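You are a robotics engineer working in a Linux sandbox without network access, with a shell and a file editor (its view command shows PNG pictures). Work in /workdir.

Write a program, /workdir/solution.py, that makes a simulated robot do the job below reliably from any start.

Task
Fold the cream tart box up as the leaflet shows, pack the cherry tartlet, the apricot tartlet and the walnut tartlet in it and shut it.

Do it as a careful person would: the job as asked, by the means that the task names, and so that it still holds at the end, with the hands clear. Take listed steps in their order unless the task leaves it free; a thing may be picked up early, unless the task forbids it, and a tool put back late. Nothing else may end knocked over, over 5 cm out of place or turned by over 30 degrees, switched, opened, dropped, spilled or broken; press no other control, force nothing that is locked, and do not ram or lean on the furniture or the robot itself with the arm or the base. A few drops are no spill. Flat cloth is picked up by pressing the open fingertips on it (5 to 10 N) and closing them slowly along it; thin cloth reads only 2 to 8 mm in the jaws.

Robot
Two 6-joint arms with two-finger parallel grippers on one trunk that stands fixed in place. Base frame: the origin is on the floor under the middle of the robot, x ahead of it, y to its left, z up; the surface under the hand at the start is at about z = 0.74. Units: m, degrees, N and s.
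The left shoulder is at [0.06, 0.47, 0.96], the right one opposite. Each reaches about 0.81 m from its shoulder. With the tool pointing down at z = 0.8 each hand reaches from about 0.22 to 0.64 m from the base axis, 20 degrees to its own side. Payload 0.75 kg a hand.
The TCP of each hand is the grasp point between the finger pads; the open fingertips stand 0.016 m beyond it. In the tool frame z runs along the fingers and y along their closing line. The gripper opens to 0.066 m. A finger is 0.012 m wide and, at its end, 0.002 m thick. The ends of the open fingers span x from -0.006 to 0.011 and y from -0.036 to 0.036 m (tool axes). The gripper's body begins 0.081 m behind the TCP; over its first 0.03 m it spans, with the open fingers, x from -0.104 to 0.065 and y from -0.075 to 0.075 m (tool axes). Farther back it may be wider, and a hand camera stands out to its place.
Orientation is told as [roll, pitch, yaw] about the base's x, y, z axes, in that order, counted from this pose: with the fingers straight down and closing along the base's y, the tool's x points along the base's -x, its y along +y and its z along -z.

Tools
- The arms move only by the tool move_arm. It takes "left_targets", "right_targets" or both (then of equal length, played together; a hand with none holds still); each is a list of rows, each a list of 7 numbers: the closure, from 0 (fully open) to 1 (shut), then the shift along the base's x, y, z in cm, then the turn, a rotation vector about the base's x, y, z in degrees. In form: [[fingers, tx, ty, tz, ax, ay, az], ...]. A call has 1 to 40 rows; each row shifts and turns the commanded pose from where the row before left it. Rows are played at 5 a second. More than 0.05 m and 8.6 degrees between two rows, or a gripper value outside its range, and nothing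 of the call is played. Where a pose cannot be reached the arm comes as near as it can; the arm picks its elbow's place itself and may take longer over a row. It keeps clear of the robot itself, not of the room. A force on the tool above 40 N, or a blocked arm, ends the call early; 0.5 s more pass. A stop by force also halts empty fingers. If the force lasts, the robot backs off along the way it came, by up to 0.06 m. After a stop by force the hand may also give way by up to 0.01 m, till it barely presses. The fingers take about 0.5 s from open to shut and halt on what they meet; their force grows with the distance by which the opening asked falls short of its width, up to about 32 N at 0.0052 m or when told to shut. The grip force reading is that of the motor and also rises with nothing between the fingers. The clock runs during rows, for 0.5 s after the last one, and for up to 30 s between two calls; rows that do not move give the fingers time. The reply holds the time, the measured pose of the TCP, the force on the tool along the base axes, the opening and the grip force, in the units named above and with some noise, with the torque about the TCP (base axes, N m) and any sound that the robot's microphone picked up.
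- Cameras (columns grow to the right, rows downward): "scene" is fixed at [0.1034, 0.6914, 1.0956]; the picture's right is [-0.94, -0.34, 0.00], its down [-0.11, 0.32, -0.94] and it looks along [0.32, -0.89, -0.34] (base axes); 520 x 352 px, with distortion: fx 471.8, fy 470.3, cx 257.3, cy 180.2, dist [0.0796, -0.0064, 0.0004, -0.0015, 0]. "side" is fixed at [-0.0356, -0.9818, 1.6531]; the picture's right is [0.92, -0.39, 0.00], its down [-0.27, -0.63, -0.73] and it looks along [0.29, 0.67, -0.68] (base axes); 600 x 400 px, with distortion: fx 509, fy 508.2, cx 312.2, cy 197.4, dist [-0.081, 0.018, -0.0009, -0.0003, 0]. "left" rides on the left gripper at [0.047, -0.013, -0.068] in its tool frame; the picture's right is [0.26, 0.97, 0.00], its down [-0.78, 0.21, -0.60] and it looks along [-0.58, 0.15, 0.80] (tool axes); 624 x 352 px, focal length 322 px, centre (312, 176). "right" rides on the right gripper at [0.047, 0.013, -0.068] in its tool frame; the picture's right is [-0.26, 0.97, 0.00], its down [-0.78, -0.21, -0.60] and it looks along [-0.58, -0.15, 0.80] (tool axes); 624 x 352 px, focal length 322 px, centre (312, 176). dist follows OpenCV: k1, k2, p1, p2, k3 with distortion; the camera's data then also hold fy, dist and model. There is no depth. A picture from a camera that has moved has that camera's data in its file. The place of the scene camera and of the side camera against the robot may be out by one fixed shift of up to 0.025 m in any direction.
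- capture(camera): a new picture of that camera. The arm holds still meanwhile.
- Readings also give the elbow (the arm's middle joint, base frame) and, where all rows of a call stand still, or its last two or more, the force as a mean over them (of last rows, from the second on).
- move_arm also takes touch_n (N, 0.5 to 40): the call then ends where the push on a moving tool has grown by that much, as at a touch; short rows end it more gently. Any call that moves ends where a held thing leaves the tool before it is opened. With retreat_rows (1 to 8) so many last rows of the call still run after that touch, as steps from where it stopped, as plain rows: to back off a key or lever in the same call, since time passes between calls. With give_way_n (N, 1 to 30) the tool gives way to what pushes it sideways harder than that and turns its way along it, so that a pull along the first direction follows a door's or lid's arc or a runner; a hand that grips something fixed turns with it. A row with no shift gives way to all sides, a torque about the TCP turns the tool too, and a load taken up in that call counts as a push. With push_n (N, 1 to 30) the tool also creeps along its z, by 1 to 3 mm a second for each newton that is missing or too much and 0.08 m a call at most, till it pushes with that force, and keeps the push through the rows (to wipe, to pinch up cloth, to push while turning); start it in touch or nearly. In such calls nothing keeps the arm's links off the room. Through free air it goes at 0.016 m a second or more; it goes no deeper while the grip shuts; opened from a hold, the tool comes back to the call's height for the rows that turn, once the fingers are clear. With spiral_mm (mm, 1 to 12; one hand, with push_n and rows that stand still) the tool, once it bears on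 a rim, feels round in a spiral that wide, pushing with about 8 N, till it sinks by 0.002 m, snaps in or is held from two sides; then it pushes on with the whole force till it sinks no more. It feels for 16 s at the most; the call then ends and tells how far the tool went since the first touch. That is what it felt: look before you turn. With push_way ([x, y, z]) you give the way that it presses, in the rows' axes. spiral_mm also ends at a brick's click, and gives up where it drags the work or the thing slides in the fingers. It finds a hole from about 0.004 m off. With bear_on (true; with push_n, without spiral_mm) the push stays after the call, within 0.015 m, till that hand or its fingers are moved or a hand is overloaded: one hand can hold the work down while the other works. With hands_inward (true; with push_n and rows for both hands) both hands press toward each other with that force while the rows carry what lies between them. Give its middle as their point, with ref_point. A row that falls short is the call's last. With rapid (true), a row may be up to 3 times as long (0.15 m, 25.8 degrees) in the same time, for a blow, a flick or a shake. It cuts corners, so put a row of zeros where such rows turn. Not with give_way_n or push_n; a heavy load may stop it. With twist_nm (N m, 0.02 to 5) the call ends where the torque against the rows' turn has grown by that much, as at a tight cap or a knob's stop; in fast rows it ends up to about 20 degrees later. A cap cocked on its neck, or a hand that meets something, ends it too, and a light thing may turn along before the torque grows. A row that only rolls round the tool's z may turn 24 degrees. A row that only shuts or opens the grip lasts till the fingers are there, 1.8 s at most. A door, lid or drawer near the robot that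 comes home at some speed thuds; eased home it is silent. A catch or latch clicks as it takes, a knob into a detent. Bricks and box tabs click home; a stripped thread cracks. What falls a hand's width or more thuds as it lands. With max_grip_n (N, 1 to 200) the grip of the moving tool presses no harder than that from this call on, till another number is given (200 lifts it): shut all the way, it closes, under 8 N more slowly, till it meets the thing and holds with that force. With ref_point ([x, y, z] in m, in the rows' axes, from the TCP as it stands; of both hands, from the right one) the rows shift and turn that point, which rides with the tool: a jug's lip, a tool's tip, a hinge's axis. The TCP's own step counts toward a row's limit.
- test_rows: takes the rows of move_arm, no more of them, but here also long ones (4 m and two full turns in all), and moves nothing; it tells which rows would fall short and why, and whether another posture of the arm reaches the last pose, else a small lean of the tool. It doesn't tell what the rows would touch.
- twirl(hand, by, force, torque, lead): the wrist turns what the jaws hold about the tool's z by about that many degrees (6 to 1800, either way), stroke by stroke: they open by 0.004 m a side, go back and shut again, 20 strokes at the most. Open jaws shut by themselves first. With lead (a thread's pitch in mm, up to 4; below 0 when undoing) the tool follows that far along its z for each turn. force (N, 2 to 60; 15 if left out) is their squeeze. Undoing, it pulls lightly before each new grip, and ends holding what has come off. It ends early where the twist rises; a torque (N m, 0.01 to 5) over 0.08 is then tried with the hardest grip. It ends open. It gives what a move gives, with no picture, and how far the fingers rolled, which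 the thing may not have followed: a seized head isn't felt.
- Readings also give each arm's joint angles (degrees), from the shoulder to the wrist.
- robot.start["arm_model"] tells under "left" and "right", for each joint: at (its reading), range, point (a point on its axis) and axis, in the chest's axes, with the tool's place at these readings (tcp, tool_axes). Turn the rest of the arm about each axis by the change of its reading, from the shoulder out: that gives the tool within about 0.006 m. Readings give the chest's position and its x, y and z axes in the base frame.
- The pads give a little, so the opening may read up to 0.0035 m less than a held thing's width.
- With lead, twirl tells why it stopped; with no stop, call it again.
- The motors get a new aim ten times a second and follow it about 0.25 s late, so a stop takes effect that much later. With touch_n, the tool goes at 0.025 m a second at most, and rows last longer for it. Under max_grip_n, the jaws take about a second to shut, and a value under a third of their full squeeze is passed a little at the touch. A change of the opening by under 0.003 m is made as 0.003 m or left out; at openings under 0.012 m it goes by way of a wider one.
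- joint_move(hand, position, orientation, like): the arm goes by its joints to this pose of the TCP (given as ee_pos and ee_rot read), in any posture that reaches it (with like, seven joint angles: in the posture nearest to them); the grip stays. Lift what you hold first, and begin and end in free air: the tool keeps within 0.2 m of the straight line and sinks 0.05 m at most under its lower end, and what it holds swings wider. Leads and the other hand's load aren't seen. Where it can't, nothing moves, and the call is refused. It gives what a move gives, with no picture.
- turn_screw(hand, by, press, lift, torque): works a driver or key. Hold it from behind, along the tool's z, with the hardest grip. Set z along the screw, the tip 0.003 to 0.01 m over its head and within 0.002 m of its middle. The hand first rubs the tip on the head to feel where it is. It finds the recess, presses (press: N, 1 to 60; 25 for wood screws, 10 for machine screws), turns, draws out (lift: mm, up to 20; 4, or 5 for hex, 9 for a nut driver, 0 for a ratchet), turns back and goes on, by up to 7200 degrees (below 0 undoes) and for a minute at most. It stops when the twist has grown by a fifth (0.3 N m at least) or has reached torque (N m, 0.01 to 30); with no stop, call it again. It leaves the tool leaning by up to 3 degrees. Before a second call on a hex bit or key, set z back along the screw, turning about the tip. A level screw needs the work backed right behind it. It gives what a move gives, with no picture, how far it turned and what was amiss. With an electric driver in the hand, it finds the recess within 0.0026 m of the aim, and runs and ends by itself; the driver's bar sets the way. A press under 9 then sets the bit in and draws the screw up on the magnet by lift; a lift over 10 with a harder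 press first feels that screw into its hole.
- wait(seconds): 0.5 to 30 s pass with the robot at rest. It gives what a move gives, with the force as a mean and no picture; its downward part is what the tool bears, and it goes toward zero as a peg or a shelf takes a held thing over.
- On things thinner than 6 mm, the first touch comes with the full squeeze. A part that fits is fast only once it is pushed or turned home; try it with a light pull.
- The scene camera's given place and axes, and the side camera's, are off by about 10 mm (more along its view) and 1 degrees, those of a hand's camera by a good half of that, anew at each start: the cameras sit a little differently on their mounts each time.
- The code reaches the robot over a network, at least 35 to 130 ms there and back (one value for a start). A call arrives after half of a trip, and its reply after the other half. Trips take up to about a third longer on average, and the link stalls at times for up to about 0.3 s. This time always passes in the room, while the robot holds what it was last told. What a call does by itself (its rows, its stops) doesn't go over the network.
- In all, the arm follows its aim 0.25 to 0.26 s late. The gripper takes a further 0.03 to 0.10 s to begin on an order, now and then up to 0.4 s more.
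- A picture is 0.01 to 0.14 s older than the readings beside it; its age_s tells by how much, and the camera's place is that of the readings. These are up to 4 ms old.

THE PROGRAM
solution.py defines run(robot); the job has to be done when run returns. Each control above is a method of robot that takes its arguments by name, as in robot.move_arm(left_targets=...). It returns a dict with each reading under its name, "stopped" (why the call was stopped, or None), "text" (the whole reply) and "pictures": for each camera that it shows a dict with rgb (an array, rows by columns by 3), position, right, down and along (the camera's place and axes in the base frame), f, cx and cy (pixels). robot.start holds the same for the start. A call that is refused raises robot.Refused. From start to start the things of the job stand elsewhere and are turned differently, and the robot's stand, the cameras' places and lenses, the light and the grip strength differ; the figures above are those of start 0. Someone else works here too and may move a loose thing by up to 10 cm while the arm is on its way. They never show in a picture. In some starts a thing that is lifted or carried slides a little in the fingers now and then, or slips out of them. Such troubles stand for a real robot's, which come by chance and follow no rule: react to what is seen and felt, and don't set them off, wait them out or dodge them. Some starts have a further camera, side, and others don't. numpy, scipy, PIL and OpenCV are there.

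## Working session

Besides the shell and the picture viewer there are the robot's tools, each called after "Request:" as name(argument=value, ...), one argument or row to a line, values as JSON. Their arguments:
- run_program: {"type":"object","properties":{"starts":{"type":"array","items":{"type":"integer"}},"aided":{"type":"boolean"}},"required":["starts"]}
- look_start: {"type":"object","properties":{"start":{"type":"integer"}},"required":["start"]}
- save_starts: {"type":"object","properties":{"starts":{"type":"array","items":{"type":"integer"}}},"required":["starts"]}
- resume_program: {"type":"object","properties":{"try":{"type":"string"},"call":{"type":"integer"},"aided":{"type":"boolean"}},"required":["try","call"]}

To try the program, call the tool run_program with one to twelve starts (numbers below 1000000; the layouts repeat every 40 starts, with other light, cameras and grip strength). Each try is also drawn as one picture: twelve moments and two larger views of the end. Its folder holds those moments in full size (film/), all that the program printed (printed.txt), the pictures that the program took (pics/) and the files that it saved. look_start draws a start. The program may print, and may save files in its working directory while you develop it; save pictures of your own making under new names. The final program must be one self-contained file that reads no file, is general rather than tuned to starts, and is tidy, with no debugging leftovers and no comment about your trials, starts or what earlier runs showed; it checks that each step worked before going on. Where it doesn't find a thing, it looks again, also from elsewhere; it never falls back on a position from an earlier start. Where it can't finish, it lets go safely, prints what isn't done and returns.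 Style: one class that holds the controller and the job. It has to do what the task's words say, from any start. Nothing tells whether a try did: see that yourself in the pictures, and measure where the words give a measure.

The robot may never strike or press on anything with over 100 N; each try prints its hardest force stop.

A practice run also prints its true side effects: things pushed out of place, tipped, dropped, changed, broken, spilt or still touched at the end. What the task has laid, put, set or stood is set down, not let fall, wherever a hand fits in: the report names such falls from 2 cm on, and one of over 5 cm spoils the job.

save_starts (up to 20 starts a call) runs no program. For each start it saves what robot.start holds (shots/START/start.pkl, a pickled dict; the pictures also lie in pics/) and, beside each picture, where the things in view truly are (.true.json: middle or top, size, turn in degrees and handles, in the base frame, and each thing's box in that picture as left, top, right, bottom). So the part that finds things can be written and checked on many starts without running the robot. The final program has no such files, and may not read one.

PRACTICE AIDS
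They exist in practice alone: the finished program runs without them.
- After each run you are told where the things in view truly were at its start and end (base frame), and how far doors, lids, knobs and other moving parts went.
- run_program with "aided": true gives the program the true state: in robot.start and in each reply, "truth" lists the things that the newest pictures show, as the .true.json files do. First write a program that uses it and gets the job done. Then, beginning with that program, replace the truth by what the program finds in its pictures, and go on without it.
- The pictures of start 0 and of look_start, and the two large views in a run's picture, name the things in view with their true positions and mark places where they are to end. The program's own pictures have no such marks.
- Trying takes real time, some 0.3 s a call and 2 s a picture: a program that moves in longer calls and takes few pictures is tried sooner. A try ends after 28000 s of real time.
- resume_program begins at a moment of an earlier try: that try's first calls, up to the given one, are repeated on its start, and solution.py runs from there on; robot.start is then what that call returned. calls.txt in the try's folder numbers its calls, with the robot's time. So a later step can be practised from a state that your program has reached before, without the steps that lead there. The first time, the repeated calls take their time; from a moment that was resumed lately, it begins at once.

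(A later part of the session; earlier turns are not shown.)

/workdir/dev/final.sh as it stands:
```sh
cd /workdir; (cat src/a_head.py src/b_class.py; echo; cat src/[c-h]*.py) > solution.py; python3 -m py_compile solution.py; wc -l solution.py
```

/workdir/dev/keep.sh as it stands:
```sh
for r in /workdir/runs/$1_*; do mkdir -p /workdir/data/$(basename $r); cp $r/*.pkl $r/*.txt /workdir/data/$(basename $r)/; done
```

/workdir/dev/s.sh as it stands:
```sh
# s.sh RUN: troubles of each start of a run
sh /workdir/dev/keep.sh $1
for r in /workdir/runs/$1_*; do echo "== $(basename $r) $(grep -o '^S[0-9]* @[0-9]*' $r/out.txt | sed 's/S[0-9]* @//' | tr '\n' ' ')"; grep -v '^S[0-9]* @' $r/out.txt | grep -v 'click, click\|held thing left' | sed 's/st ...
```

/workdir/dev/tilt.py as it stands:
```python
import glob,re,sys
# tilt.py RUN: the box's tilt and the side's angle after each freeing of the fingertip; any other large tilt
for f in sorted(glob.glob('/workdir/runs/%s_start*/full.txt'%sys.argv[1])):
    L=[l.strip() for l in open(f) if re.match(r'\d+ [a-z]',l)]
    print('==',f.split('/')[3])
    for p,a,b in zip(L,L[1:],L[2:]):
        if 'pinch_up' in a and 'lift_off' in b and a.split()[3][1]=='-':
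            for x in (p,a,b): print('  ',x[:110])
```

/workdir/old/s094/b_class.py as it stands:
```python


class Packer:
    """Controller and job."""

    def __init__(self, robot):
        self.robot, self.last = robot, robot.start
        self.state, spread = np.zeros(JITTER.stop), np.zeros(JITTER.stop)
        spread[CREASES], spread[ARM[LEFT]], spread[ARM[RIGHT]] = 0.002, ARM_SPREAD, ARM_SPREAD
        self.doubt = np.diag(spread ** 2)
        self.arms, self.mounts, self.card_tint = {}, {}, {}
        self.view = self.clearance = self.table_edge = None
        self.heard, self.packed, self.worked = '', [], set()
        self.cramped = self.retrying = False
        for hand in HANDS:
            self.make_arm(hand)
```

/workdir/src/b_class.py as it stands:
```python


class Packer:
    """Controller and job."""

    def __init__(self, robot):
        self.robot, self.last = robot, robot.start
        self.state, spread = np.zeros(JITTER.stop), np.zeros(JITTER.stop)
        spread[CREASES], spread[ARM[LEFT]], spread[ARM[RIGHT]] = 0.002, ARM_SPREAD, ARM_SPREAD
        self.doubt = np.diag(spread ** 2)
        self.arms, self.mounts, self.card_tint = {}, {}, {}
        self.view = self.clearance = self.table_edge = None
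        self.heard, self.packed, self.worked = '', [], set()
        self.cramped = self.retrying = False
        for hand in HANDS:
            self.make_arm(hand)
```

Request:
run_program(
  starts=[254,109,115,119],
  aided=true,
)

```text
start 254: the program ran to its end; ended at 272 s after 128 calls; force stops 0; side effects: none; picture: runs/098_start254/film.png
truly, at the start (base frame, m): cream tart box middle [0.452, -0.236, 0.741], turned -179.0 degrees; cherry tartlet middle [0.476, 0.182, 0.754], turned 159.0 degrees; cream tart box inside top [0.452, -0.237, 0.743], turned -179.0 degrees; apricot tartlet middle [0.443, 0.107, 0.754], turned -161.0 degrees; walnut tartlet middle [0.41, 0.032, 0.754], turned -121.0 degrees; black baking tray middle [0.443, 0.107, 0.746], turned 159.0 degrees; cream tart box right front ear middle [0.326, -0.121, 0.741], turned to -0.0 degrees (shut 90.0, open 0.0); cream tart box right side middle [0.329, -0.239, 0.741], turned to 0.0 degrees (shut 90.0, open 0.0); cream tart box front wall middle [0.449, -0.119, 0.741], turned to -0.0 degrees (shut 90.0, open 0.0); cream tart box wall top middle [0.448, -0.091, 0.741], turned to -0.0 degrees (shut 90.0, open 0.0); cream tart box inner wall middle [0.447, -0.063, 0.741], turned to 0.0 degrees (shut 90.0, open 0.0); cream tart box right back ear middle [0.332, -0.355, 0.741], turned to 0.0 degrees (shut 90.0, open 0.0); cream tart box left front ear middle [0.571, -0.115, 0.741], turned to -0.0 degrees (shut 90.0, open 0.0); cream tart box back wall middle [0.455, -0.352, 0.741], turned to -0.0 degrees (shut 90.0, open 0.0); cream tart box left side middle [0.574, -0.233, 0.741], turned to 0.0 degrees (shut 90.0, open 0.0); cream tart box left back ear middle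 [0.577, -0.349, 0.741], turned to 0.0 degrees (shut 90.0, open 0.0)
truly, at the end (base frame, m): cream tart box middle [0.368, -0.256, 0.742], turned 180.0 degrees; cherry tartlet middle [0.476, 0.182, 0.754], turned 159.0 degrees; cream tart box inside top [0.368, -0.257, 0.743], turned 180.0 degrees; apricot tartlet middle [0.443, 0.107, 0.754], turned -161.0 degrees; walnut tartlet middle [0.41, 0.032, 0.754], turned -121.0 degrees; cream tart box right back ear middle [0.266, -0.372, 0.766], turned to -0.7 degrees (shut 90.0, open 0.0); cream tart box left back ear middle [0.471, -0.372, 0.766], turned to -1.3 degrees (shut 90.0, open 0.0); cream tart box back wall middle [0.368, -0.372, 0.741], turned to -0.0 degrees (shut 90.0, open 0.0); cream tart box lid middle [0.368, -0.484, 0.741], turned to 0.0 degrees (shut 90.0, open 0.0); cream tart box right lid wing middle [0.256, -0.487, 0.742], turned to 0.4 degrees (shut 90.0, open 0.0); cream tart box right side middle [0.266, -0.256, 0.766], turned to 79.4 degrees (shut 90.0, open 0.0); cream tart box left lid wing middle [0.481, -0.487, 0.742], turned to 0.5 degrees (shut 90.0, open 0.0); cream tart box left side middle [0.47, -0.256, 0.766], turned to 79.4 degrees (shut 90.0, open 0.0); cream tart box lid flap middle [0.368, -0.591, 0.742], turned to 0.0 degrees (shut 90.0, open 0.0); black baking tray middle [0.443, 0.107, 0.746], turned 159.0 degrees; cream tart box right front ear middle [0.266, -0.138, 0.766], turned to -0.9 degrees (shut 90.0, open 0.0)
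truly, parts that move: cream tart box right front ear turns from 90 (shut) to 0 (open) degrees: -0 at the start, -2.6 to 1.6 on the way, -0.9 at the end; cream tart box right side turns from 90 (shut) to 0 (open) degrees: 0 at the start, 0 to 134.7 on the way, 79.4 at the end; cream tart box front wall turns from 90 (shut) to 0 (open) degrees: -0 at the start, -0.6 to 0.9 on the way, 0 at the end; cream tart box wall top turns from 90 (shut) to 0 (open) degrees: -0 at the start, -0 to 1.2 on the way, 1 at the end; cream tart box inner wall turns from 90 (shut) to 0 (open) degrees: 0 at the start, 0 to 1.3 on the way, 1.1 at the end; cream tart box right back ear turns from 90 (shut) to 0 (open) degrees: 0 at the start, -0.7 to 0.5 on the way, -0.7 at the end; cream tart box left front ear turns from 90 (shut) to 0 (open) degrees: -0 at the start, -1.6 to -0 on the way, -1.3 at the end; cream tart box back wall turns from 90 (shut) to 0 (open) degrees: -0 at the start, -0.4 to 0.3 on the way, -0 at the end

start 109: the program ran to its end; ended at 172 s after 76 calls; force stops 0; side effects: none; picture: runs/098_start109/film.png
truly, at the start (base frame, m): cream tart box middle [0.366, -0.125, 0.741], turned 174.0 degrees; cherry tartlet middle [0.292, 0.145, 0.754], turned -83.0 degrees; cream tart box inside top [0.366, -0.126, 0.743], turned 174.0 degrees; apricot tartlet middle [0.374, 0.15, 0.754], turned -43.0 degrees; walnut tartlet middle [0.456, 0.156, 0.754], turned -3.0 degrees; cream tart box right side middle [0.244, -0.112, 0.741], turned to 0.0 degrees (shut 90.0, open 0.0); cream tart box front wall middle [0.378, -0.008, 0.741], turned to -0.0 degrees (shut 90.0, open 0.0); cream tart box wall top middle [0.381, 0.02, 0.741], turned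 to -0.0 degrees (shut 90.0, open 0.0); cream tart box right front ear middle [0.257, 0.005, 0.741], turned to -0.0 degrees (shut 90.0, open 0.0); black baking tray middle [0.374, 0.15, 0.746], turned -83.0 degrees; cream tart box back wall middle [0.354, -0.241, 0.741], turned to -0.0 degrees (shut 90.0, open 0.0); cream tart box inner wall middle [0.384, 0.048, 0.741], turned to 0.0 degrees (shut 90.0, open 0.0); cream tart box left side middle [0.488, -0.137, 0.741], turned to 0.0 degrees (shut 90.0, open 0.0); cream tart box right back ear middle [0.232, -0.227, 0.741], turned to 0.0 degrees (shut 90.0, open 0.0); cream tart box left front ear middle [0.5, -0.02, 0.741], turned to -0.0 degrees (shut 90.0, open 0.0); cream tart box left back ear middle [0.476, -0.253, 0.741], turned to 0.0 degrees (shut 90.0, open 0.0)
truly, at the end (base frame, m): cream tart box middle [0.363, -0.234, 0.742], turned 179.0 degrees; cherry tartlet middle [0.292, 0.145, 0.754], turned -83.0 degrees; cream tart box inside top [0.363, -0.236, 0.743], turned 179.0 degrees; apricot tartlet middle [0.374, 0.15, 0.754], turned -43.0 degrees; walnut tartlet middle [0.456, 0.156, 0.754], turned -3.0 degrees; cream tart box right back ear middle [0.258, -0.348, 0.766], turned to -1.4 degrees (shut 90.0, open 0.0); cream tart box left back ear middle [0.463, -0.353, 0.766], turned to -1.3 degrees (shut 90.0, open 0.0); cream tart box back wall middle [0.36, -0.351, 0.742], turned to -0.1 degrees (shut 90.0, open 0.0); cream tart box lid middle [0.358, -0.462, 0.741], turned to 0.1 degrees (shut 90.0, open 0.0); cream tart box right lid wing middle [0.245, -0.463, 0.742], turned to 0.3 degrees (shut 90.0, open 0.0); cream tart box left lid wing middle [0.47, -0.468, 0.742], turned to 0.4 degrees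 (shut 90.0, open 0.0); cream tart box right side middle [0.261, -0.232, 0.766], turned to 79.8 degrees (shut 90.0, open 0.0); cream tart box left side middle [0.465, -0.236, 0.766], turned to 79.6 degrees (shut 90.0, open 0.0); black baking tray middle [0.374, 0.15, 0.746], turned -83.0 degrees; cream tart box lid flap middle [0.355, -0.569, 0.742], turned to 0.0 degrees (shut 90.0, open 0.0); cream tart box right front ear middle [0.263, -0.114, 0.766], turned to -1.4 degrees (shut 90.0, open 0.0)
truly, parts that move: cream tart box right side turns from 90 (shut) to 0 (open) degrees: 0 at the start, 0 to 135.3 on the way, 79.8 at the end; cream tart box front wall turns from 90 (shut) to 0 (open) degrees: -0 at the start, -0 to 1.3 on the way, 0.5 at the end; cream tart box wall top turns from 90 (shut) to 0 (open) degrees: -0 at the start, -0 to 0.1 on the way, 0.1 at the end; cream tart box right front ear turns from 90 (shut) to 0 (open) degrees: -0 at the start, -1.4 to 10.8 on the way, -1.4 at the end; cream tart box back wall turns from 90 (shut) to 0 (open) degrees: -0 at the start, -1.6 to 0.2 on the way, -0.1 at the end; cream tart box inner wall turns from 90 (shut) to 0 (open) degrees: 0 at the start, 0 to 0 on the way, 0 at the end; cream tart box left side turns from 90 (shut) to 0 (open) degrees: 0 at the start, 0 to 135.7 on the way, 79.6 at the end; cream tart box right back ear turns from 90 (shut) to 0 (open) degrees: 0 at the start, -1.4 to 0.3 on the way, -1.4 at the end

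start 115: the program ran to its end; ended at 177 s after 78 calls; force stops 0; side effects: none; picture: runs/098_start115/film.png
truly, at the start (base frame, m): cream tart box middle [0.395, -0.072, 0.741], turned -170.0 degrees; cherry tartlet middle [0.499, 0.35, 0.754], turned 172.0 degrees; cream tart box inside top [0.395, -0.073, 0.743], turned -170.0 degrees; apricot tartlet middle [0.484, 0.27, 0.754], turned -148.0 degrees; walnut tartlet middle [0.468, 0.189, 0.754], turned -108.0 degrees; cream tart box right front ear middle [0.254, 0.023, 0.741], turned to -0.0 degrees (shut 90.0, open 0.0); cream tart box right side middle [0.274, -0.093, 0.741], turned to 0.0 degrees (shut 90.0, open 0.0); black baking tray middle [0.484, 0.27, 0.746], turned 172.0 degrees; cream tart box front wall middle [0.375, 0.043, 0.741], turned to -0.0 degrees (shut 90.0, open 0.0); cream tart box wall top middle [0.37, 0.071, 0.741], turned to -0.0 degrees (shut 90.0, open 0.0); cream tart box inner wall middle [0.365, 0.099, 0.741], turned to 0.0 degrees (shut 90.0, open 0.0); cream tart box right back ear middle [0.295, -0.207, 0.741], turned to 0.0 degrees (shut 90.0, open 0.0); cream tart box back wall middle [0.415, -0.187, 0.741], turned to -0.0 degrees (shut 90.0, open 0.0); cream tart box left front ear middle [0.496, 0.065, 0.741], turned to -0.0 degrees (shut 90.0, open 0.0); cream tart box left side middle [0.516, -0.05, 0.741], turned to 0.0 degrees (shut 90.0, open 0.0); cream tart box left back ear middle [0.536, -0.165, 0.741], turned to 0.0 degrees (shut 90.0, open 0.0)
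truly, at the end (base frame, m): cream tart box middle [0.368, -0.23, 0.742], turned 180.0 degrees; cherry tartlet middle [0.499, 0.35, 0.754], turned 172.0 degrees; cream tart box inside top [0.368, -0.231, 0.743], turned 180.0 degrees; apricot tartlet middle [0.484, 0.27, 0.754], turned -148.0 degrees; walnut tartlet middle [0.468, 0.189, 0.754], turned -108.0 degrees; cream tart box left back ear middle [0.471, -0.346, 0.766], turned to -1.3 degrees (shut 90.0, open 0.0); cream tart box right back ear middle [0.266, -0.346, 0.766], turned to -0.9 degrees (shut 90.0, open 0.0); cream tart box back wall middle [0.368, -0.346, 0.742], turned to -0.2 degrees (shut 90.0, open 0.0); cream tart box lid middle [0.368, -0.458, 0.742], turned to 0.2 degrees (shut 90.0, open 0.0); cream tart box left lid wing middle [0.481, -0.461, 0.742], turned to 0.4 degrees (shut 90.0, open 0.0); cream tart box right lid wing middle [0.256, -0.461, 0.742], turned to 0.4 degrees (shut 90.0, open 0.0); cream tart box left side middle [0.47, -0.23, 0.766], turned to 79.3 degrees (shut 90.0, open 0.0); cream tart box right side middle [0.266, -0.23, 0.766], turned to 79.5 degrees (shut 90.0, open 0.0); cream tart box lid flap middle [0.368, -0.565, 0.742], turned to -0.1 degrees (shut 90.0, open 0.0); black baking tray middle [0.484, 0.27, 0.746], turned 172.0 degrees; cream tart box left front ear middle [0.471, -0.112, 0.766], turned to -1.3 degrees (shut 90.0, open 0.0)
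truly, parts that move: cream tart box right front ear turns from 90 (shut) to 0 (open) degrees: -0 at the start, -3 to 0.6 on the way, -0.9 at the end; cream tart box right side turns from 90 (shut) to 0 (open) degrees: 0 at the start, 0 to 134.8 on the way, 79.5 at the end; cream tart box front wall turns from 90 (shut) to 0 (open) degrees: -0 at the start, -0.4 to 0.8 on the way, 0.3 at the end; cream tart box wall top turns from 90 (shut) to 0 (open) degrees: -0 at the start, -0 to 1.1 on the way, 1 at the end; cream tart box inner wall turns from 90 (shut) to 0 (open) degrees: 0 at the start, 0 to 1.2 on the way, 1.1 at the end; cream tart box right back ear turns from 90 (shut) to 0 (open) degrees: 0 at the start, -0.9 to 0.2 on the way, -0.9 at the end; cream tart box back wall turns from 90 (shut) to 0 (open) degrees: -0 at the start, -0.6 to 0.1 on the way, -0.2 at the end; cream tart box left front ear turns from 90 (shut) to 0 (open) degrees: -0 at the start, -1.5 to -0 on the way, -1.3 at the end

start 119: the program ran to its end; ended at 197 s after 86 calls; force stops 0; side effects: none; picture: runs/098_start119/film.png
truly, at the start (base frame, m): cream tart box middle [0.352, -0.115, 0.741], turned 166.0 degrees; cherry tartlet middle [0.428, 0.165, 0.754], turned -90.0 degrees; cream tart box inside top [0.352, -0.117, 0.743], turned 166.0 degrees; apricot tartlet middle [0.51, 0.161, 0.754], turned -50.0 degrees; walnut tartlet middle [0.592, 0.156, 0.754], turned -10.0 degrees; cream tart box back wall middle [0.324, -0.228, 0.741], turned to -0.0 degrees (shut 90.0, open 0.0); cream tart box right side middle [0.233, -0.085, 0.741], turned to 0.0 degrees (shut 90.0, open 0.0); cream tart box right back ear middle [0.205, -0.198,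 0.741], turned to 0.0 degrees (shut 90.0, open 0.0); cream tart box left side middle [0.471, -0.145, 0.741], turned to 0.0 degrees (shut 90.0, open 0.0); cream tart box front wall middle [0.38, -0.002, 0.741], turned to -0.0 degrees (shut 90.0, open 0.0); cream tart box left back ear middle [0.443, -0.257, 0.741], turned to 0.0 degrees (shut 90.0, open 0.0); cream tart box wall top middle [0.387, 0.026, 0.741], turned to -0.0 degrees (shut 90.0, open 0.0); cream tart box right front ear middle [0.262, 0.029, 0.741], turned to -0.0 degrees (shut 90.0, open 0.0); lid middle [0.31, 0.95, 0.773], turned 67.0 degrees; cream tart box lid middle [0.297, -0.337, 0.741], turned to 0.0 degrees (shut 90.0, open 0.0); cream tart box inner wall middle [0.394, 0.053, 0.741], turned to -0.0 degrees (shut 90.0, open 0.0)
truly, at the end (base frame, m): cream tart box middle [0.367, -0.229, 0.742], turned -179.0 degrees; cherry tartlet middle [0.428, 0.165, 0.754], turned -90.0 degrees; cream tart box inside top [0.367, -0.23, 0.743], turned -179.0 degrees; apricot tartlet middle [0.51, 0.161, 0.754], turned -50.0 degrees; walnut tartlet middle [0.592, 0.156, 0.754], turned -10.0 degrees; cream tart box right back ear middle [0.265, -0.346, 0.766], turned to -1.0 degrees (shut 90.0, open 0.0); cream tart box left back ear middle [0.471, -0.344, 0.766], turned to -1.3 degrees (shut 90.0, open 0.0); cream tart box back wall middle [0.368, -0.346, 0.741], turned to -0.0 degrees (shut 90.0, open 0.0); cream tart box lid middle [0.369, -0.457, 0.741], turned to -0.0 degrees (shut 90.0, open 0.0); cream tart box right lid wing middle [0.256, -0.461, 0.742], turned to 0.4 degrees (shut 90.0, open 0.0); cream tart box left lid wing middle [0.482, -0.459, 0.742], turned to 0.1 degrees (shut 90.0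, open 0.0); cream tart box right side middle [0.265, -0.23, 0.766], turned to 79.6 degrees (shut 90.0, open 0.0); cream tart box left side middle [0.469, -0.228, 0.766], turned to 79.3 degrees (shut 90.0, open 0.0); cream tart box lid flap middle [0.37, -0.564, 0.742], turned to 0.1 degrees (shut 90.0, open 0.0); black baking tray middle [0.51, 0.161, 0.746], turned -90.0 degrees; cream tart box right front ear middle [0.263, -0.112, 0.766], turned to -1.1 degrees (shut 90.0, open 0.0)
truly, parts that move: cream tart box back wall turns from 90 (shut) to 0 (open) degrees: -0 at the start, -0.8 to 0.1 on the way, -0 at the end; cream tart box right side turns from 90 (shut) to 0 (open) degrees: 0 at the start, 0 to 135 on the way, 79.6 at the end; cream tart box right back ear turns from 90 (shut) to 0 (open) degrees: 0 at the start, -1 to 0.3 on the way, -1 at the end; cream tart box left side turns from 90 (shut) to 0 (open) degrees: 0 at the start, 0 to 135.4 on the way, 79.3 at the end; cream tart box front wall turns from 90 (shut) to 0 (open) degrees: -0 at the start, -0.3 to 0.5 on the way, 0.1 at the end; cream tart box left back ear turns from 90 (shut) to 0 (open) degrees: 0 at the start, -2.3 to 1.3 on the way, -1.3 at the end; cream tart box wall top turns from 90 (shut) to 0 (open) degrees: -0 at the start, -0 to 1.1 on the way, 1 at the end; cream tart box right front ear turns from 90 (shut) to 0 (open) degrees: -0 at the start, -2.9 to 0.4 on the way, -1.1 at the end
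```

```bash
cd /workdir && sh dev/s.sh 098; python3 dev/tilt.py 098
```

```text
== 098_start109 17 51 76 
== 098_start115 17 53 78 
== 098_start119 17 54 86 
> raise the near side: the near side still lies flat.
== 098_start254 17 102 128 
> raise the far side: the ear slipped from the fingertips.
> raise the far side: the ear slipped from the fingertips.
> raise the far side: the ear slipped from the fingertips.
== 098_start109
   63 pinch_up r [-112 115 20] e [-1 3 3] F [-9 -8 26] g 43.9 | [7 -2 -1] 1 ns=37
   65 pinch_up r [-99 112 10] e [1 0 2] F [-1 0 3] g 14.1 | [7 -6 -2]  ns=12 nfe=-1
   66 lift_off r [-97 115 35] e [3 3 2] F [1 2 -3] g 14.1 | [7 -6 -2]  ns=14
== 098_start115
   65 pinch_up r [-108 112 19] e [-2 0 2] F [-10 -10 26] g 43.1 | [16 -1 1]  ns=41
   67 pinch_up r [-97 113 11] e [-1 1 3] F [-1 0 5] g 13.8 | [19 -1 1]  ns=14 nfe=-1
   68 lift_off r [-93 115 35] e [2 3 2] F [0 2 -3] g 13.8 | [20 0 0]  ns=16
== 098_start119
   66 pinch_up r [-107 113 18] e [-2 1 1] F [-9 -8 27] g 43.2 | [12 -2 0]  ns=41
   68 pinch_up r [-95 112 9] e [-1 0 1] F [-1 0 7] g 13.7 | [18 -2 1] 1 ns=11 nfe=-1
   69 lift_off r [-91 113 35] e [3 1 2] F [0 0 -4] g 13.8 | [19 -1 0]  ns=16
== 098_start254
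   115 pinch_up r [-110 113 18] e [-2 1 1] F [-11 -9 29] g 43.2 | [11 4 0]  ns=41
   117 pinch_up r [-96 112 10] e [2 0 1] F [0 2 5] g 13.6 | [17 3 0] 1 ns=10 nfe=-0
   118 lift_off r [-96 113 33] e [1 1 0] F [0 -1 -4] g 14.0 | [17 3 1]  ns=16
```

```bash
cd /workdir && sh dev/final.sh && awk 'length>120' solution.py | head && wc -l solution.py && python3 -m py_compile solution.py && echo ok && diff old/final094.py solution.py
```

```text
1622 solution.py
1622 solution.py
ok
26c26
< TRIES = 5
---
> TRIES = 8
1068,1070c1068,1071
<             return (rolled(lean, 3, 53, 5), rolled(lean, 2, 33), rolled(4, 5, 33, 7),
<                     self.astride(crease, (34.5 + outside, 2), -13, 33, 1, force=(0, -8)),
<                     self.astride(crease, (32 + outside, 18), -13, 33, 1))
---
>             return (rolled(lean, 10, rows=3), rolled(lean, 3, 53),
>                     *[rolled(lean, 1, gap, 1) for gap in (45, 37, 29, 21, 14)],
>                     self.astride(crease, (14 + outside, 7), -16, 14, 1, rows=10),
>                     self.astride(crease, (14 + outside, 5), -16, 14, 1, rows=2))
1093,1094c1094,1097
<             if self.gap(RIGHT) > 0.038:
<                 self.go(RIGHT, *freeing(lean))
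---
>             for _ in range(3 if self.gap(RIGHT) > 0.038 else 0):
>                 with suppress(RuntimeError):
>                     self.go(RIGHT, *freeing(lean))
>                     break
```

Request:
run_program(
  starts=[220,221,222,223,224,225,226,227,228,229],
)

```text
start 220: the program ran to its end; ended at 814 s after 338 calls; force stops 0; side effects: none; picture: runs/099_start220/film.png
truly, at the start (base frame, m): cream tart box middle [0.331, -0.157, 0.741], turned 168.0 degrees; cherry tartlet middle [0.291, 0.174, 0.754], turned -115.0 degrees; cream tart box inside top [0.331, -0.159, 0.743], turned 168.0 degrees; apricot tartlet middle [0.364, 0.136, 0.754], turned -75.0 degrees; walnut tartlet middle [0.437, 0.097, 0.754], turned -35.0 degrees; black baking tray middle [0.364, 0.136, 0.746], turned -115.0 degrees; cream tart box inner wall middle [0.368, 0.012, 0.741], turned to 0.0 degrees (shut 90.0, open 0.0); cream tart box wall top middle [0.362, -0.015, 0.741], turned to -0.0 degrees (shut 90.0, open 0.0); cream tart box front wall middle [0.356, -0.043, 0.741], turned to -0.0 degrees (shut 90.0, open 0.0); cream tart box left side middle [0.451, -0.183, 0.741], turned to 0.0 degrees (shut 90.0, open 0.0); cream tart box right front ear middle [0.236, -0.016, 0.741], turned to -0.0 degrees (shut 90.0, open 0.0); cream tart box left back ear middle [0.426, -0.297, 0.741], turned to 0.0 degrees (shut 90.0, open 0.0); cream tart box back wall middle [0.306, -0.271, 0.741], turned to -0.0 degrees (shut 90.0, open 0.0); tart box leaflet middle [0.654, -0.266, 0.873], turned -85.0 degrees; cream tart box left front ear middle [0.476, -0.068, 0.741], turned to -0.0 degrees (shut 90.0, open 0.0); cream tart box left lid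 wing middle [0.392, -0.407, 0.741], turned to 0.0 degrees (shut 90.0, open 0.0)
truly, at the end (base frame, m): cream tart box middle [0.351, -0.065, 0.741], turned 180.0 degrees; cherry tartlet middle [0.35, -0.029, 0.752], turned -71.0 degrees; cream tart box inside top [0.351, -0.067, 0.743], turned 180.0 degrees; apricot tartlet middle [0.388, -0.08, 0.752], turned -46.0 degrees; walnut tartlet middle [0.31, -0.084, 0.752], turned -56.0 degrees; cream tart box back wall middle [0.35, -0.158, 0.767], turned to 87.7 degrees (shut 90.0, open 0.0); cream tart box left back ear middle [0.42, -0.154, 0.767], turned to 89.8 degrees (shut 90.0, open 0.0); cream tart box lid middle [0.351, -0.072, 0.788], turned to 94.5 degrees (shut 90.0, open 0.0); black baking tray middle [0.364, 0.136, 0.746], turned -115.0 degrees; cream tart box right lid wing middle [0.257, -0.069, 0.769], turned to 87.9 degrees (shut 90.0, open 0.0); cream tart box right side middle [0.253, -0.065, 0.767], turned to 89.6 degrees (shut 90.0, open 0.0); cream tart box wall top middle [0.351, 0.023, 0.792], turned to 82.1 degrees (shut 90.0, open 0.0); cream tart box left lid wing middle [0.444, -0.07, 0.769], turned to 87.9 degrees (shut 90.0, open 0.0); cream tart box left side middle [0.448, -0.065, 0.767], turned to 89.6 degrees (shut 90.0, open 0.0); cream tart box right front ear middle [0.283, 0.024, 0.767], turned to 89.6 degrees (shut 90.0, open 0.0); cream tart box front wall middle [0.351, 0.027, 0.767], turned to 89.5 degrees (shut 90.0, open 0.0)
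truly, parts that move: cream tart box inner wall turns from 90 (shut) to 0 (open) degrees: 0 at the start, 0 to 109.3 on the way, 97 at the end; cream tart box wall top turns from 90 (shut) to 0 (open) degrees: -0 at the start, -0.1 to 96.6 on the way, 82.1 at the end; cream tart box front wall turns from 90 (shut) to 0 (open) degrees: -0 at the start, -2 to 90.5 on the way, 89.5 at the end; cream tart box left side turns from 90 (shut) to 0 (open) degrees: 0 at the start, 0 to 135.9 on the way, 89.6 at the end; cream tart box right front ear turns from 90 (shut) to 0 (open) degrees: -0 at the start, -2.7 to 146.8 on the way, 89.6 at the end; cream tart box left back ear turns from 90 (shut) to 0 (open) degrees: 0 at the start, -2.5 to 147.1 on the way, 89.8 at the end; cream tart box back wall turns from 90 (shut) to 0 (open) degrees: -0 at the start, -0.6 to 90.5 on the way, 87.7 at the end; cream tart box left front ear turns from 90 (shut) to 0 (open) degrees: -0 at the start, -2 to 145.5 on the way, 89.6 at the end
The box is folded, packed and shut.

start 221: the program ran to its end; ended at 910 s after 368 calls; force stops 0; side effects: none; picture: runs/099_start221/film.png
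truly, at the start (base frame, m): cream tart box middle [0.355, -0.15, 0.741], turned -173.0 degrees; cherry tartlet middle [0.541, 0.111, 0.754], turned 77.0 degrees; cream tart box inside top [0.355, -0.151, 0.743], turned -173.0 degrees; apricot tartlet middle [0.462, 0.133, 0.754], turned 117.0 degrees; walnut tartlet middle [0.383, 0.156, 0.754], turned 157.0 degrees; cream tart box back wall middle [0.369, -0.266, 0.741], turned to -0.0 degrees (shut 90.0, open 0.0); cream tart box left side middle [0.476, -0.134, 0.741], turned to 0.0 degrees (shut 90.0, open 0.0); cream tart box left back ear middle [0.491, -0.25, 0.741], turned to 0.0 degrees (shut 90.0, open 0.0); cream tart box right side middle [0.233, -0.165, 0.741], turned to 0.0 degrees (shut 90.0, open 0.0); cream tart box right back ear middle [0.248, -0.28, 0.741], turned to 0.0 degrees (shut 90.0, open 0.0); cream tart box front wall middle [0.34, -0.034, 0.741], turned to -0.0 degrees (shut 90.0, open 0.0); cream tart box lid middle [0.383, -0.376, 0.741], turned to 0.0 degrees (shut 90.0, open 0.0); cream tart box inner wall middle [0.333, 0.022, 0.741], turned to 0.0 degrees (shut 90.0, open 0.0); cream tart box wall top middle [0.337, -0.006, 0.741], turned to -0.0 degrees (shut 90.0, open 0.0); black baking tray middle [0.462, 0.133, 0.746], turned 77.0 degrees; cream tart box left front ear middle [0.462, -0.018, 0.741], turned to -0.0 degrees (shut 90.0, open 0.0)
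truly, at the end (base frame, m): cream tart box middle [0.347, -0.059, 0.741], turned -179.0 degrees; cherry tartlet middle [0.339, -0.018, 0.752], turned 52.0 degrees; cream tart box inside top [0.347, -0.061, 0.743], turned -179.0 degrees; apricot tartlet middle [0.304, -0.079, 0.752], turned 90.0 degrees; walnut tartlet middle [0.384, -0.072, 0.752], turned -174.0 degrees; cream tart box right back ear middle [0.279, -0.148, 0.767], turned to 91.2 degrees (shut 90.0, open 0.0); cream tart box back wall middle [0.348, -0.151, 0.767], turned to 88.7 degrees (shut 90.0, open 0.0); cream tart box left back ear middle [0.418, -0.145, 0.767], turned to 91.2 degrees (shut 90.0, open 0.0); cream tart box lid middle [0.347, -0.065, 0.788], turned to 93.4 degrees (shut 90.0, open 0.0); cream tart box right lid wing middle [0.253, -0.064, 0.769], turned to 87.9 degrees (shut 90.0, open 0.0); cream tart box right side middle [0.249, -0.061, 0.767], turned to 89.6 degrees (shut 90.0, open 0.0); cream tart box wall top middle [0.345, 0.03, 0.792], turned to 82.5 degrees (shut 90.0, open 0.0); black baking tray middle [0.462, 0.133, 0.746], turned 77.0 degrees; cream tart box front wall middle [0.345, 0.033, 0.767], turned to 89.5 degrees (shut 90.0, open 0.0); cream tart box left lid wing middle [0.44, -0.061, 0.769], turned to 87.9 degrees (shut 90.0, open 0.0); cream tart box right front ear middle [0.276, 0.028, 0.767], turned to 89.6 degrees (shut 90.0, open 0.0)
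truly, parts that move: cream tart box back wall turns from 90 (shut) to 0 (open) degrees: -0 at the start, -0.6 to 90.5 on the way, 88.7 at the end; cream tart box left side turns from 90 (shut) to 0 (open) degrees: 0 at the start, 0 to 135.8 on the way, 89.6 at the end; cream tart box left back ear turns from 90 (shut) to 0 (open) degrees: 0 at the start, -2.3 to 147.1 on the way, 91.2 at the end; cream tart box right side turns from 90 (shut) to 0 (open) degrees: 0 at the start, 0 to 135.9 on the way, 89.6 at the end; cream tart box right back ear turns from 90 (shut) to 0 (open) degrees: 0 at the start, -2.1 to 146.9 on the way, 91.2 at the end; cream tart box front wall turns from 90 (shut) to 0 (open) degrees: -0 at the start, -0.6 to 90.5 on the way, 89.5 at the end; cream tart box lid turns from 90 (shut) to 0 (open) degrees: 0 at the start, -6.2 to 93.4 on the way, 93.4 at the end; cream tart box inner wall turns from 90 (shut) to 0 (open) degrees: 0 at the start, 0 to 109 on the way, 96.6 at the end
While trying to raise the near side: the ear slipped from the fingertips.
While trying to raise the near side: the ear slipped from the fingertips.
The box is folded, packed and shut.

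start 222: the program ran to its end; ended at 803 s after 326 calls; force stops 0; side effects: none; picture: runs/099_start222/film.png
truly, at the start (base frame, m): cream tart box middle [0.463, -0.11, 0.741], turned 178.0 degrees; cherry tartlet middle [0.349, 0.32, 0.754], turned -147.0 degrees; cream tart box inside top [0.463, -0.111, 0.743], turned 178.0 degrees; apricot tartlet middle [0.39, 0.249, 0.754], turned -107.0 degrees; walnut tartlet middle [0.432, 0.178, 0.754], turned -67.0 degrees; black baking tray middle [0.39, 0.249, 0.746], turned -147.0 degrees; cream tart box right front ear middle [0.344, 0.011, 0.741], turned to -0.0 degrees (shut 90.0, open 0.0); cream tart box right side middle [0.34, -0.106, 0.741], turned to 0.0 degrees (shut 90.0, open 0.0); cream tart box inner wall middle [0.468, 0.063, 0.741], turned to 0.0 degrees (shut 90.0, open 0.0); cream tart box wall top middle [0.467, 0.035, 0.741], turned to -0.0 degrees (shut 90.0, open 0.0); cream tart box front wall middle [0.466, 0.007, 0.741], turned to -0.0 degrees (shut 90.0, open 0.0); cream tart box right back ear middle [0.337, -0.222, 0.741], turned to 0.0 degrees (shut 90.0, open 0.0); cream tart box back wall middle [0.46, -0.226, 0.741], turned to -0.0 degrees (shut 90.0, open 0.0); cream tart box left front ear middle [0.589, 0.004, 0.741], turned to -0.0 degrees (shut 90.0, open 0.0)
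truly, at the end (base frame, m): cream tart box middle [0.34, -0.06, 0.741], turned -179.0 degrees; cherry tartlet middle [0.34, -0.02, 0.752], turned -117.0 degrees; cream tart box inside top [0.34, -0.062, 0.743], turned -179.0 degrees; apricot tartlet middle [0.374, -0.073, 0.752], turned -75.0 degrees; walnut tartlet middle [0.297, -0.078, 0.752], turned -43.0 degrees; cream tart box back wall middle [0.341, -0.152, 0.767], turned to 88.1 degrees (shut 90.0, open 0.0); black baking tray middle [0.39, 0.249, 0.746], turned -147.0 degrees; cream tart box left back ear middle [0.41, -0.147, 0.767], turned to 90.4 degrees (shut 90.0, open 0.0); cream tart box lid middle [0.34, -0.066, 0.788], turned to 94.1 degrees (shut 90.0, open 0.0); cream tart box right lid wing middle [0.246, -0.065, 0.769], turned to 87.9 degrees (shut 90.0, open 0.0); cream tart box right side middle [0.242, -0.061, 0.767], turned to 89.6 degrees (shut 90.0, open 0.0); cream tart box wall top middle [0.339, 0.029, 0.792], turned to 80.9 degrees (shut 90.0, open 0.0); cream tart box left lid wing middle [0.433, -0.063, 0.769], turned to 87.9 degrees (shut 90.0, open 0.0); cream tart box front wall middle [0.338, 0.032, 0.767], turned to 89.5 degrees (shut 90.0, open 0.0); cream tart box left side middle [0.437, -0.059, 0.767], turned to 89.6 degrees (shut 90.0, open 0.0); cream tart box right front ear middle [0.27, 0.028, 0.767], turned to 89.6 degrees (shut 90.0, open 0.0)
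truly, parts that move: cream tart box right front ear turns from 90 (shut) to 0 (open) degrees: -0 at the start, -1.2 to 146.4 on the way, 89.6 at the end; cream tart box right side turns from 90 (shut) to 0 (open) degrees: 0 at the start, 0 to 135.1 on the way, 89.6 at the end; cream tart box inner wall turns from 90 (shut) to 0 (open) degrees: 0 at the start, 0 to 109.2 on the way, 98.1 at the end; cream tart box wall top turns from 90 (shut) to 0 (open) degrees: -0 at the start, -0.1 to 102.8 on the way, 80.9 at the end; cream tart box front wall turns from 90 (shut) to 0 (open) degrees: -0 at the start, -2.3 to 90.3 on the way, 89.5 at the end; cream tart box right back ear turns from 90 (shut) to 0 (open) degrees: 0 at the start, -1.2 to 146.8 on the way, 90.4 at the end; cream tart box back wall turns from 90 (shut) to 0 (open) degrees: -0 at the start, -1.8 to 90.5 on the way, 88.1 at the end; cream tart box left front ear turns from 90 (shut) to 0 (open) degrees: -0 at the start, -2.2 to 145.4 on the way, 89.6 at the end
The box is folded, packed and shut.

start 223: the program ran to its end; ended at 817 s after 343 calls; force stops 0; side effects: none; picture: runs/099_start223/film.png
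truly, at the start (base frame, m): cream tart box middle [0.34, -0.067, 0.741], turned 169.0 degrees; cherry tartlet middle [0.376, 0.369, 0.754], turned -161.0 degrees; cream tart box inside top [0.34, -0.069, 0.743], turned 169.0 degrees; apricot tartlet middle [0.4, 0.291, 0.754], turned -121.0 degrees; walnut tartlet middle [0.424, 0.212, 0.754], turned -81.0 degrees; black baking tray middle [0.4, 0.291, 0.746], turned -161.0 degrees; cream tart box front wall middle [0.362, 0.048, 0.741], turned to -0.0 degrees (shut 90.0, open 0.0); cream tart box left side middle [0.461, -0.09, 0.741], turned to 0.0 degrees (shut 90.0, open 0.0); cream tart box wall top middle [0.368, 0.076, 0.741], turned to -0.0 degrees (shut 90.0, open 0.0); cream tart box right side middle [0.22, -0.044, 0.741], turned to 0.0 degrees (shut 90.0, open 0.0); cream tart box back wall middle [0.318, -0.182, 0.741], turned to -0.0 degrees (shut 90.0, open 0.0); cream tart box inner wall middle [0.373, 0.103, 0.741], turned to 0.0 degrees (shut 90.0, open 0.0); cream tart box left front ear middle [0.483, 0.025, 0.741], turned to -0.0 degrees (shut 90.0, open 0.0); cream tart box right front ear middle [0.242, 0.072, 0.741], turned to -0.0 degrees (shut 90.0, open 0.0); cream tart box left back ear middle [0.438, -0.204, 0.741], turned to 0.0 degrees (shut 90.0, open 0.0); cream tart box right back ear middle [0.198, -0.158, 0.741], turned to 0.0 degrees (shut 90.0, open 0.0)
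truly, at the end (base frame, m): cream tart box middle [0.34, -0.057, 0.741], turned -179.0 degrees; cherry tartlet middle [0.34, -0.02, 0.752], turned -131.0 degrees; cream tart box inside top [0.34, -0.058, 0.743], turned -179.0 degrees; apricot tartlet middle [0.377, -0.073, 0.752], turned -92.0 degrees; walnut tartlet middle [0.299, -0.077, 0.752], turned -55.0 degrees; cream tart box back wall middle [0.342, -0.149, 0.767], turned to 88.3 degrees (shut 90.0, open 0.0); cream tart box right back ear middle [0.273, -0.146, 0.767], turned to 90.5 degrees (shut 90.0, open 0.0); black baking tray middle [0.4, 0.291, 0.746], turned -161.0 degrees; cream tart box left back ear middle [0.412, -0.143, 0.767], turned to 90.5 degrees (shut 90.0, open 0.0); cream tart box lid middle [0.34, -0.063, 0.788], turned to 93.9 degrees (shut 90.0, open 0.0); cream tart box right lid wing middle [0.247, -0.063, 0.769], turned to 87.9 degrees (shut 90.0, open 0.0); cream tart box right side middle [0.242, -0.059, 0.767], turned to 89.6 degrees (shut 90.0, open 0.0); cream tart box wall top middle [0.338, 0.032, 0.792], turned to 84.0 degrees (shut 90.0, open 0.0); cream tart box front wall middle [0.338, 0.035, 0.767], turned to 89.5 degrees (shut 90.0, open 0.0); cream tart box left lid wing middle [0.434, -0.058, 0.769], turned to 87.9 degrees (shut 90.0, open 0.0); cream tart box right front ear middle [0.27, 0.03, 0.767], turned to 89.6 degrees (shut 90.0, open 0.0)
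truly, parts that move: cream tart box front wall turns from 90 (shut) to 0 (open) degrees: -0 at the start, -1.8 to 91 on the way, 89.5 at the end; cream tart box left side turns from 90 (shut) to 0 (open) degrees: 0 at the start, 0 to 136.3 on the way, 89.6 at the end; cream tart box wall top turns from 90 (shut) to 0 (open) degrees: -0 at the start, -0.1 to 97.4 on the way, 84 at the end; cream tart box right side turns from 90 (shut) to 0 (open) degrees: 0 at the start, 0 to 135 on the way, 89.6 at the end; cream tart box back wall turns from 90 (shut) to 0 (open) degrees: -0 at the start, -1 to 90.5 on the way, 88.3 at the end; cream tart box inner wall turns from 90 (shut) to 0 (open) degrees: 0 at the start, 0 to 109.5 on the way, 95.1 at the end; cream tart box left front ear turns from 90 (shut) to 0 (open) degrees: -0 at the start, -2.5 to 145.1 on the way, 89.6 at the end; cream tart box right front ear turns from 90 (shut) to 0 (open) degrees: -0 at the start, -2.7 to 146.5 on the way, 89.6 at the end
The box is folded, packed and shut.

start 224: the program ran to its end; ended at 815 s after 327 calls; force stops 0; side effects: none; picture: runs/099_start224/film.png
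truly, at the start (base frame, m): cream tart box middle [0.346, -0.061, 0.741], turned -166.0 degrees; cherry tartlet middle [0.384, 0.289, 0.754], turned 121.0 degrees; cream tart box inside top [0.346, -0.063, 0.743], turned -166.0 degrees; apricot tartlet middle [0.312, 0.25, 0.754], turned 161.0 degrees; walnut tartlet middle [0.24, 0.21, 0.754], turned -159.0 degrees; black baking tray middle [0.312, 0.25, 0.746], turned 121.0 degrees; cream tart box front wall middle [0.319, 0.053, 0.741], turned to -0.0 degrees (shut 90.0, open 0.0); cream tart box back wall middle [0.373, -0.174, 0.741], turned to -0.0 degrees (shut 90.0, open 0.0); cream tart box right side middle [0.227, -0.09, 0.741], turned to 0.0 degrees (shut 90.0, open 0.0); cream tart box left side middle [0.465, -0.032, 0.741], turned to 0.0 degrees (shut 90.0, open 0.0); cream tart box wall top middle [0.312, 0.08, 0.741], turned to -0.0 degrees (shut 90.0, open 0.0); cream tart box right front ear middle [0.199, 0.025, 0.741], turned to -0.0 degrees (shut 90.0, open 0.0); cream tart box right back ear middle [0.254, -0.203, 0.741], turned to 0.0 degrees (shut 90.0, open 0.0); cream tart box left front ear middle [0.438, 0.082, 0.741], turned to -0.0 degrees (shut 90.0, open 0.0); cream tart box inner wall middle [0.306, 0.107, 0.741], turned to 0.0 degrees (shut 90.0, open 0.0); cream tart box left back ear middle [0.492, -0.145, 0.741], turned to 0.0 degrees (shut 90.0, open 0.0)
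truly, at the end (base frame, m): cream tart box middle [0.336, -0.064, 0.741], turned -179.0 degrees; cherry tartlet middle [0.374, -0.083, 0.752], turned 153.0 degrees; cream tart box inside top [0.336, -0.066, 0.743], turned -179.0 degrees; apricot tartlet middle [0.295, -0.089, 0.752], turned -174.0 degrees; walnut tartlet middle [0.333, -0.026, 0.752], turned -73.0 degrees; black baking tray middle [0.312, 0.25, 0.746], turned 121.0 degrees; cream tart box right back ear middle [0.268, -0.153, 0.767], turned to 90.5 degrees (shut 90.0, open 0.0); cream tart box back wall middle [0.338, -0.156, 0.767], turned to 88.2 degrees (shut 90.0, open 0.0); cream tart box left back ear middle [0.408, -0.151, 0.767], turned to 90.5 degrees (shut 90.0, open 0.0); cream tart box lid middle [0.337, -0.07, 0.788], turned to 94.0 degrees (shut 90.0, open 0.0); cream tart box right lid wing middle [0.243, -0.069, 0.769], turned to 87.9 degrees (shut 90.0, open 0.0); cream tart box right side middle [0.239, -0.065, 0.767], turned to 89.6 degrees (shut 90.0, open 0.0); cream tart box wall top middle [0.335, 0.025, 0.792], turned to 83.5 degrees (shut 90.0, open 0.0); cream tart box left lid wing middle [0.43, -0.066, 0.769], turned to 87.9 degrees (shut 90.0, open 0.0); cream tart box front wall middle [0.335, 0.028, 0.767], turned to 89.5 degrees (shut 90.0, open 0.0); cream tart box left side middle [0.434, -0.062, 0.767], turned to 89.6 degrees (shut 90.0, open 0.0)
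truly, parts that move: cream tart box front wall turns from 90 (shut) to 0 (open) degrees: -0 at the start, -0.6 to 90.5 on the way, 89.5 at the end; cream tart box back wall turns from 90 (shut) to 0 (open) degrees: -0 at the start, -1.1 to 90.5 on the way, 88.2 at the end; cream tart box right side turns from 90 (shut) to 0 (open) degrees: 0 at the start, 0 to 135.4 on the way, 89.6 at the end; cream tart box left side turns from 90 (shut) to 0 (open) degrees: 0 at the start, 0 to 135.5 on the way, 89.6 at the end; cream tart box wall top turns from 90 (shut) to 0 (open) degrees: -0 at the start, -0.1 to 98.8 on the way, 83.5 at the end; cream tart box right front ear turns from 90 (shut) to 0 (open) degrees: -0 at the start, -2.7 to 146.2 on the way, 89.6 at the end; cream tart box right back ear turns from 90 (shut) to 0 (open) degrees: 0 at the start, -1.4 to 146.3 on the way, 90.5 at the end; cream tart box left front ear turns from 90 (shut) to 0 (open) degrees: -0 at the start, -1.6 to 146.9 on the way, 89.6 at the end
The box is folded, packed and shut.

start 225: the program ran to its end; ended at 801 s after 324 calls; force stops 0; side effects: none; picture: runs/099_start225/film.png
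truly, at the start (base frame, m): cream tart box middle [0.317, -0.167, 0.741], turned 179.0 degrees; cherry tartlet middle [0.485, 0.111, 0.754], turned 55.0 degrees; cream tart box inside top [0.317, -0.169, 0.743], turned 179.0 degrees; apricot tartlet middle [0.42, 0.161, 0.754], turned 95.0 degrees; walnut tartlet middle [0.355, 0.211, 0.754], turned 135.0 degrees; black baking tray middle [0.42, 0.161, 0.746], turned 55.0 degrees; cream tart box front wall middle [0.319, -0.051, 0.741], turned to -0.0 degrees (shut 90.0, open 0.0); cream tart box wall top middle [0.32, -0.022, 0.741], turned to -0.0 degrees (shut 90.0, open 0.0); cream tart box inner wall middle [0.321, 0.006, 0.741], turned to 0.0 degrees (shut 90.0, open 0.0); cream tart box left front ear middle [0.442, -0.052, 0.741], turned to -0.0 degrees (shut 90.0, open 0.0); cream tart box left side middle [0.44, -0.17, 0.741], turned to 0.0 degrees (shut 90.0, open 0.0); cream tart box back wall middle [0.315, -0.284, 0.741], turned to -0.0 degrees (shut 90.0, open 0.0); cream tart box left back ear middle [0.437, -0.286, 0.741], turned to 0.0 degrees (shut 90.0, open 0.0); tart box leaflet middle [0.66, -0.267, 0.873], turned -91.0 degrees; cream tart box lid middle [0.312, -0.396, 0.741], turned to 0.0 degrees (shut 90.0, open 0.0); cream tart box left lid wing middle [0.425, -0.401, 0.741], turned to 0.0 degrees (shut 90.0, open 0.0)
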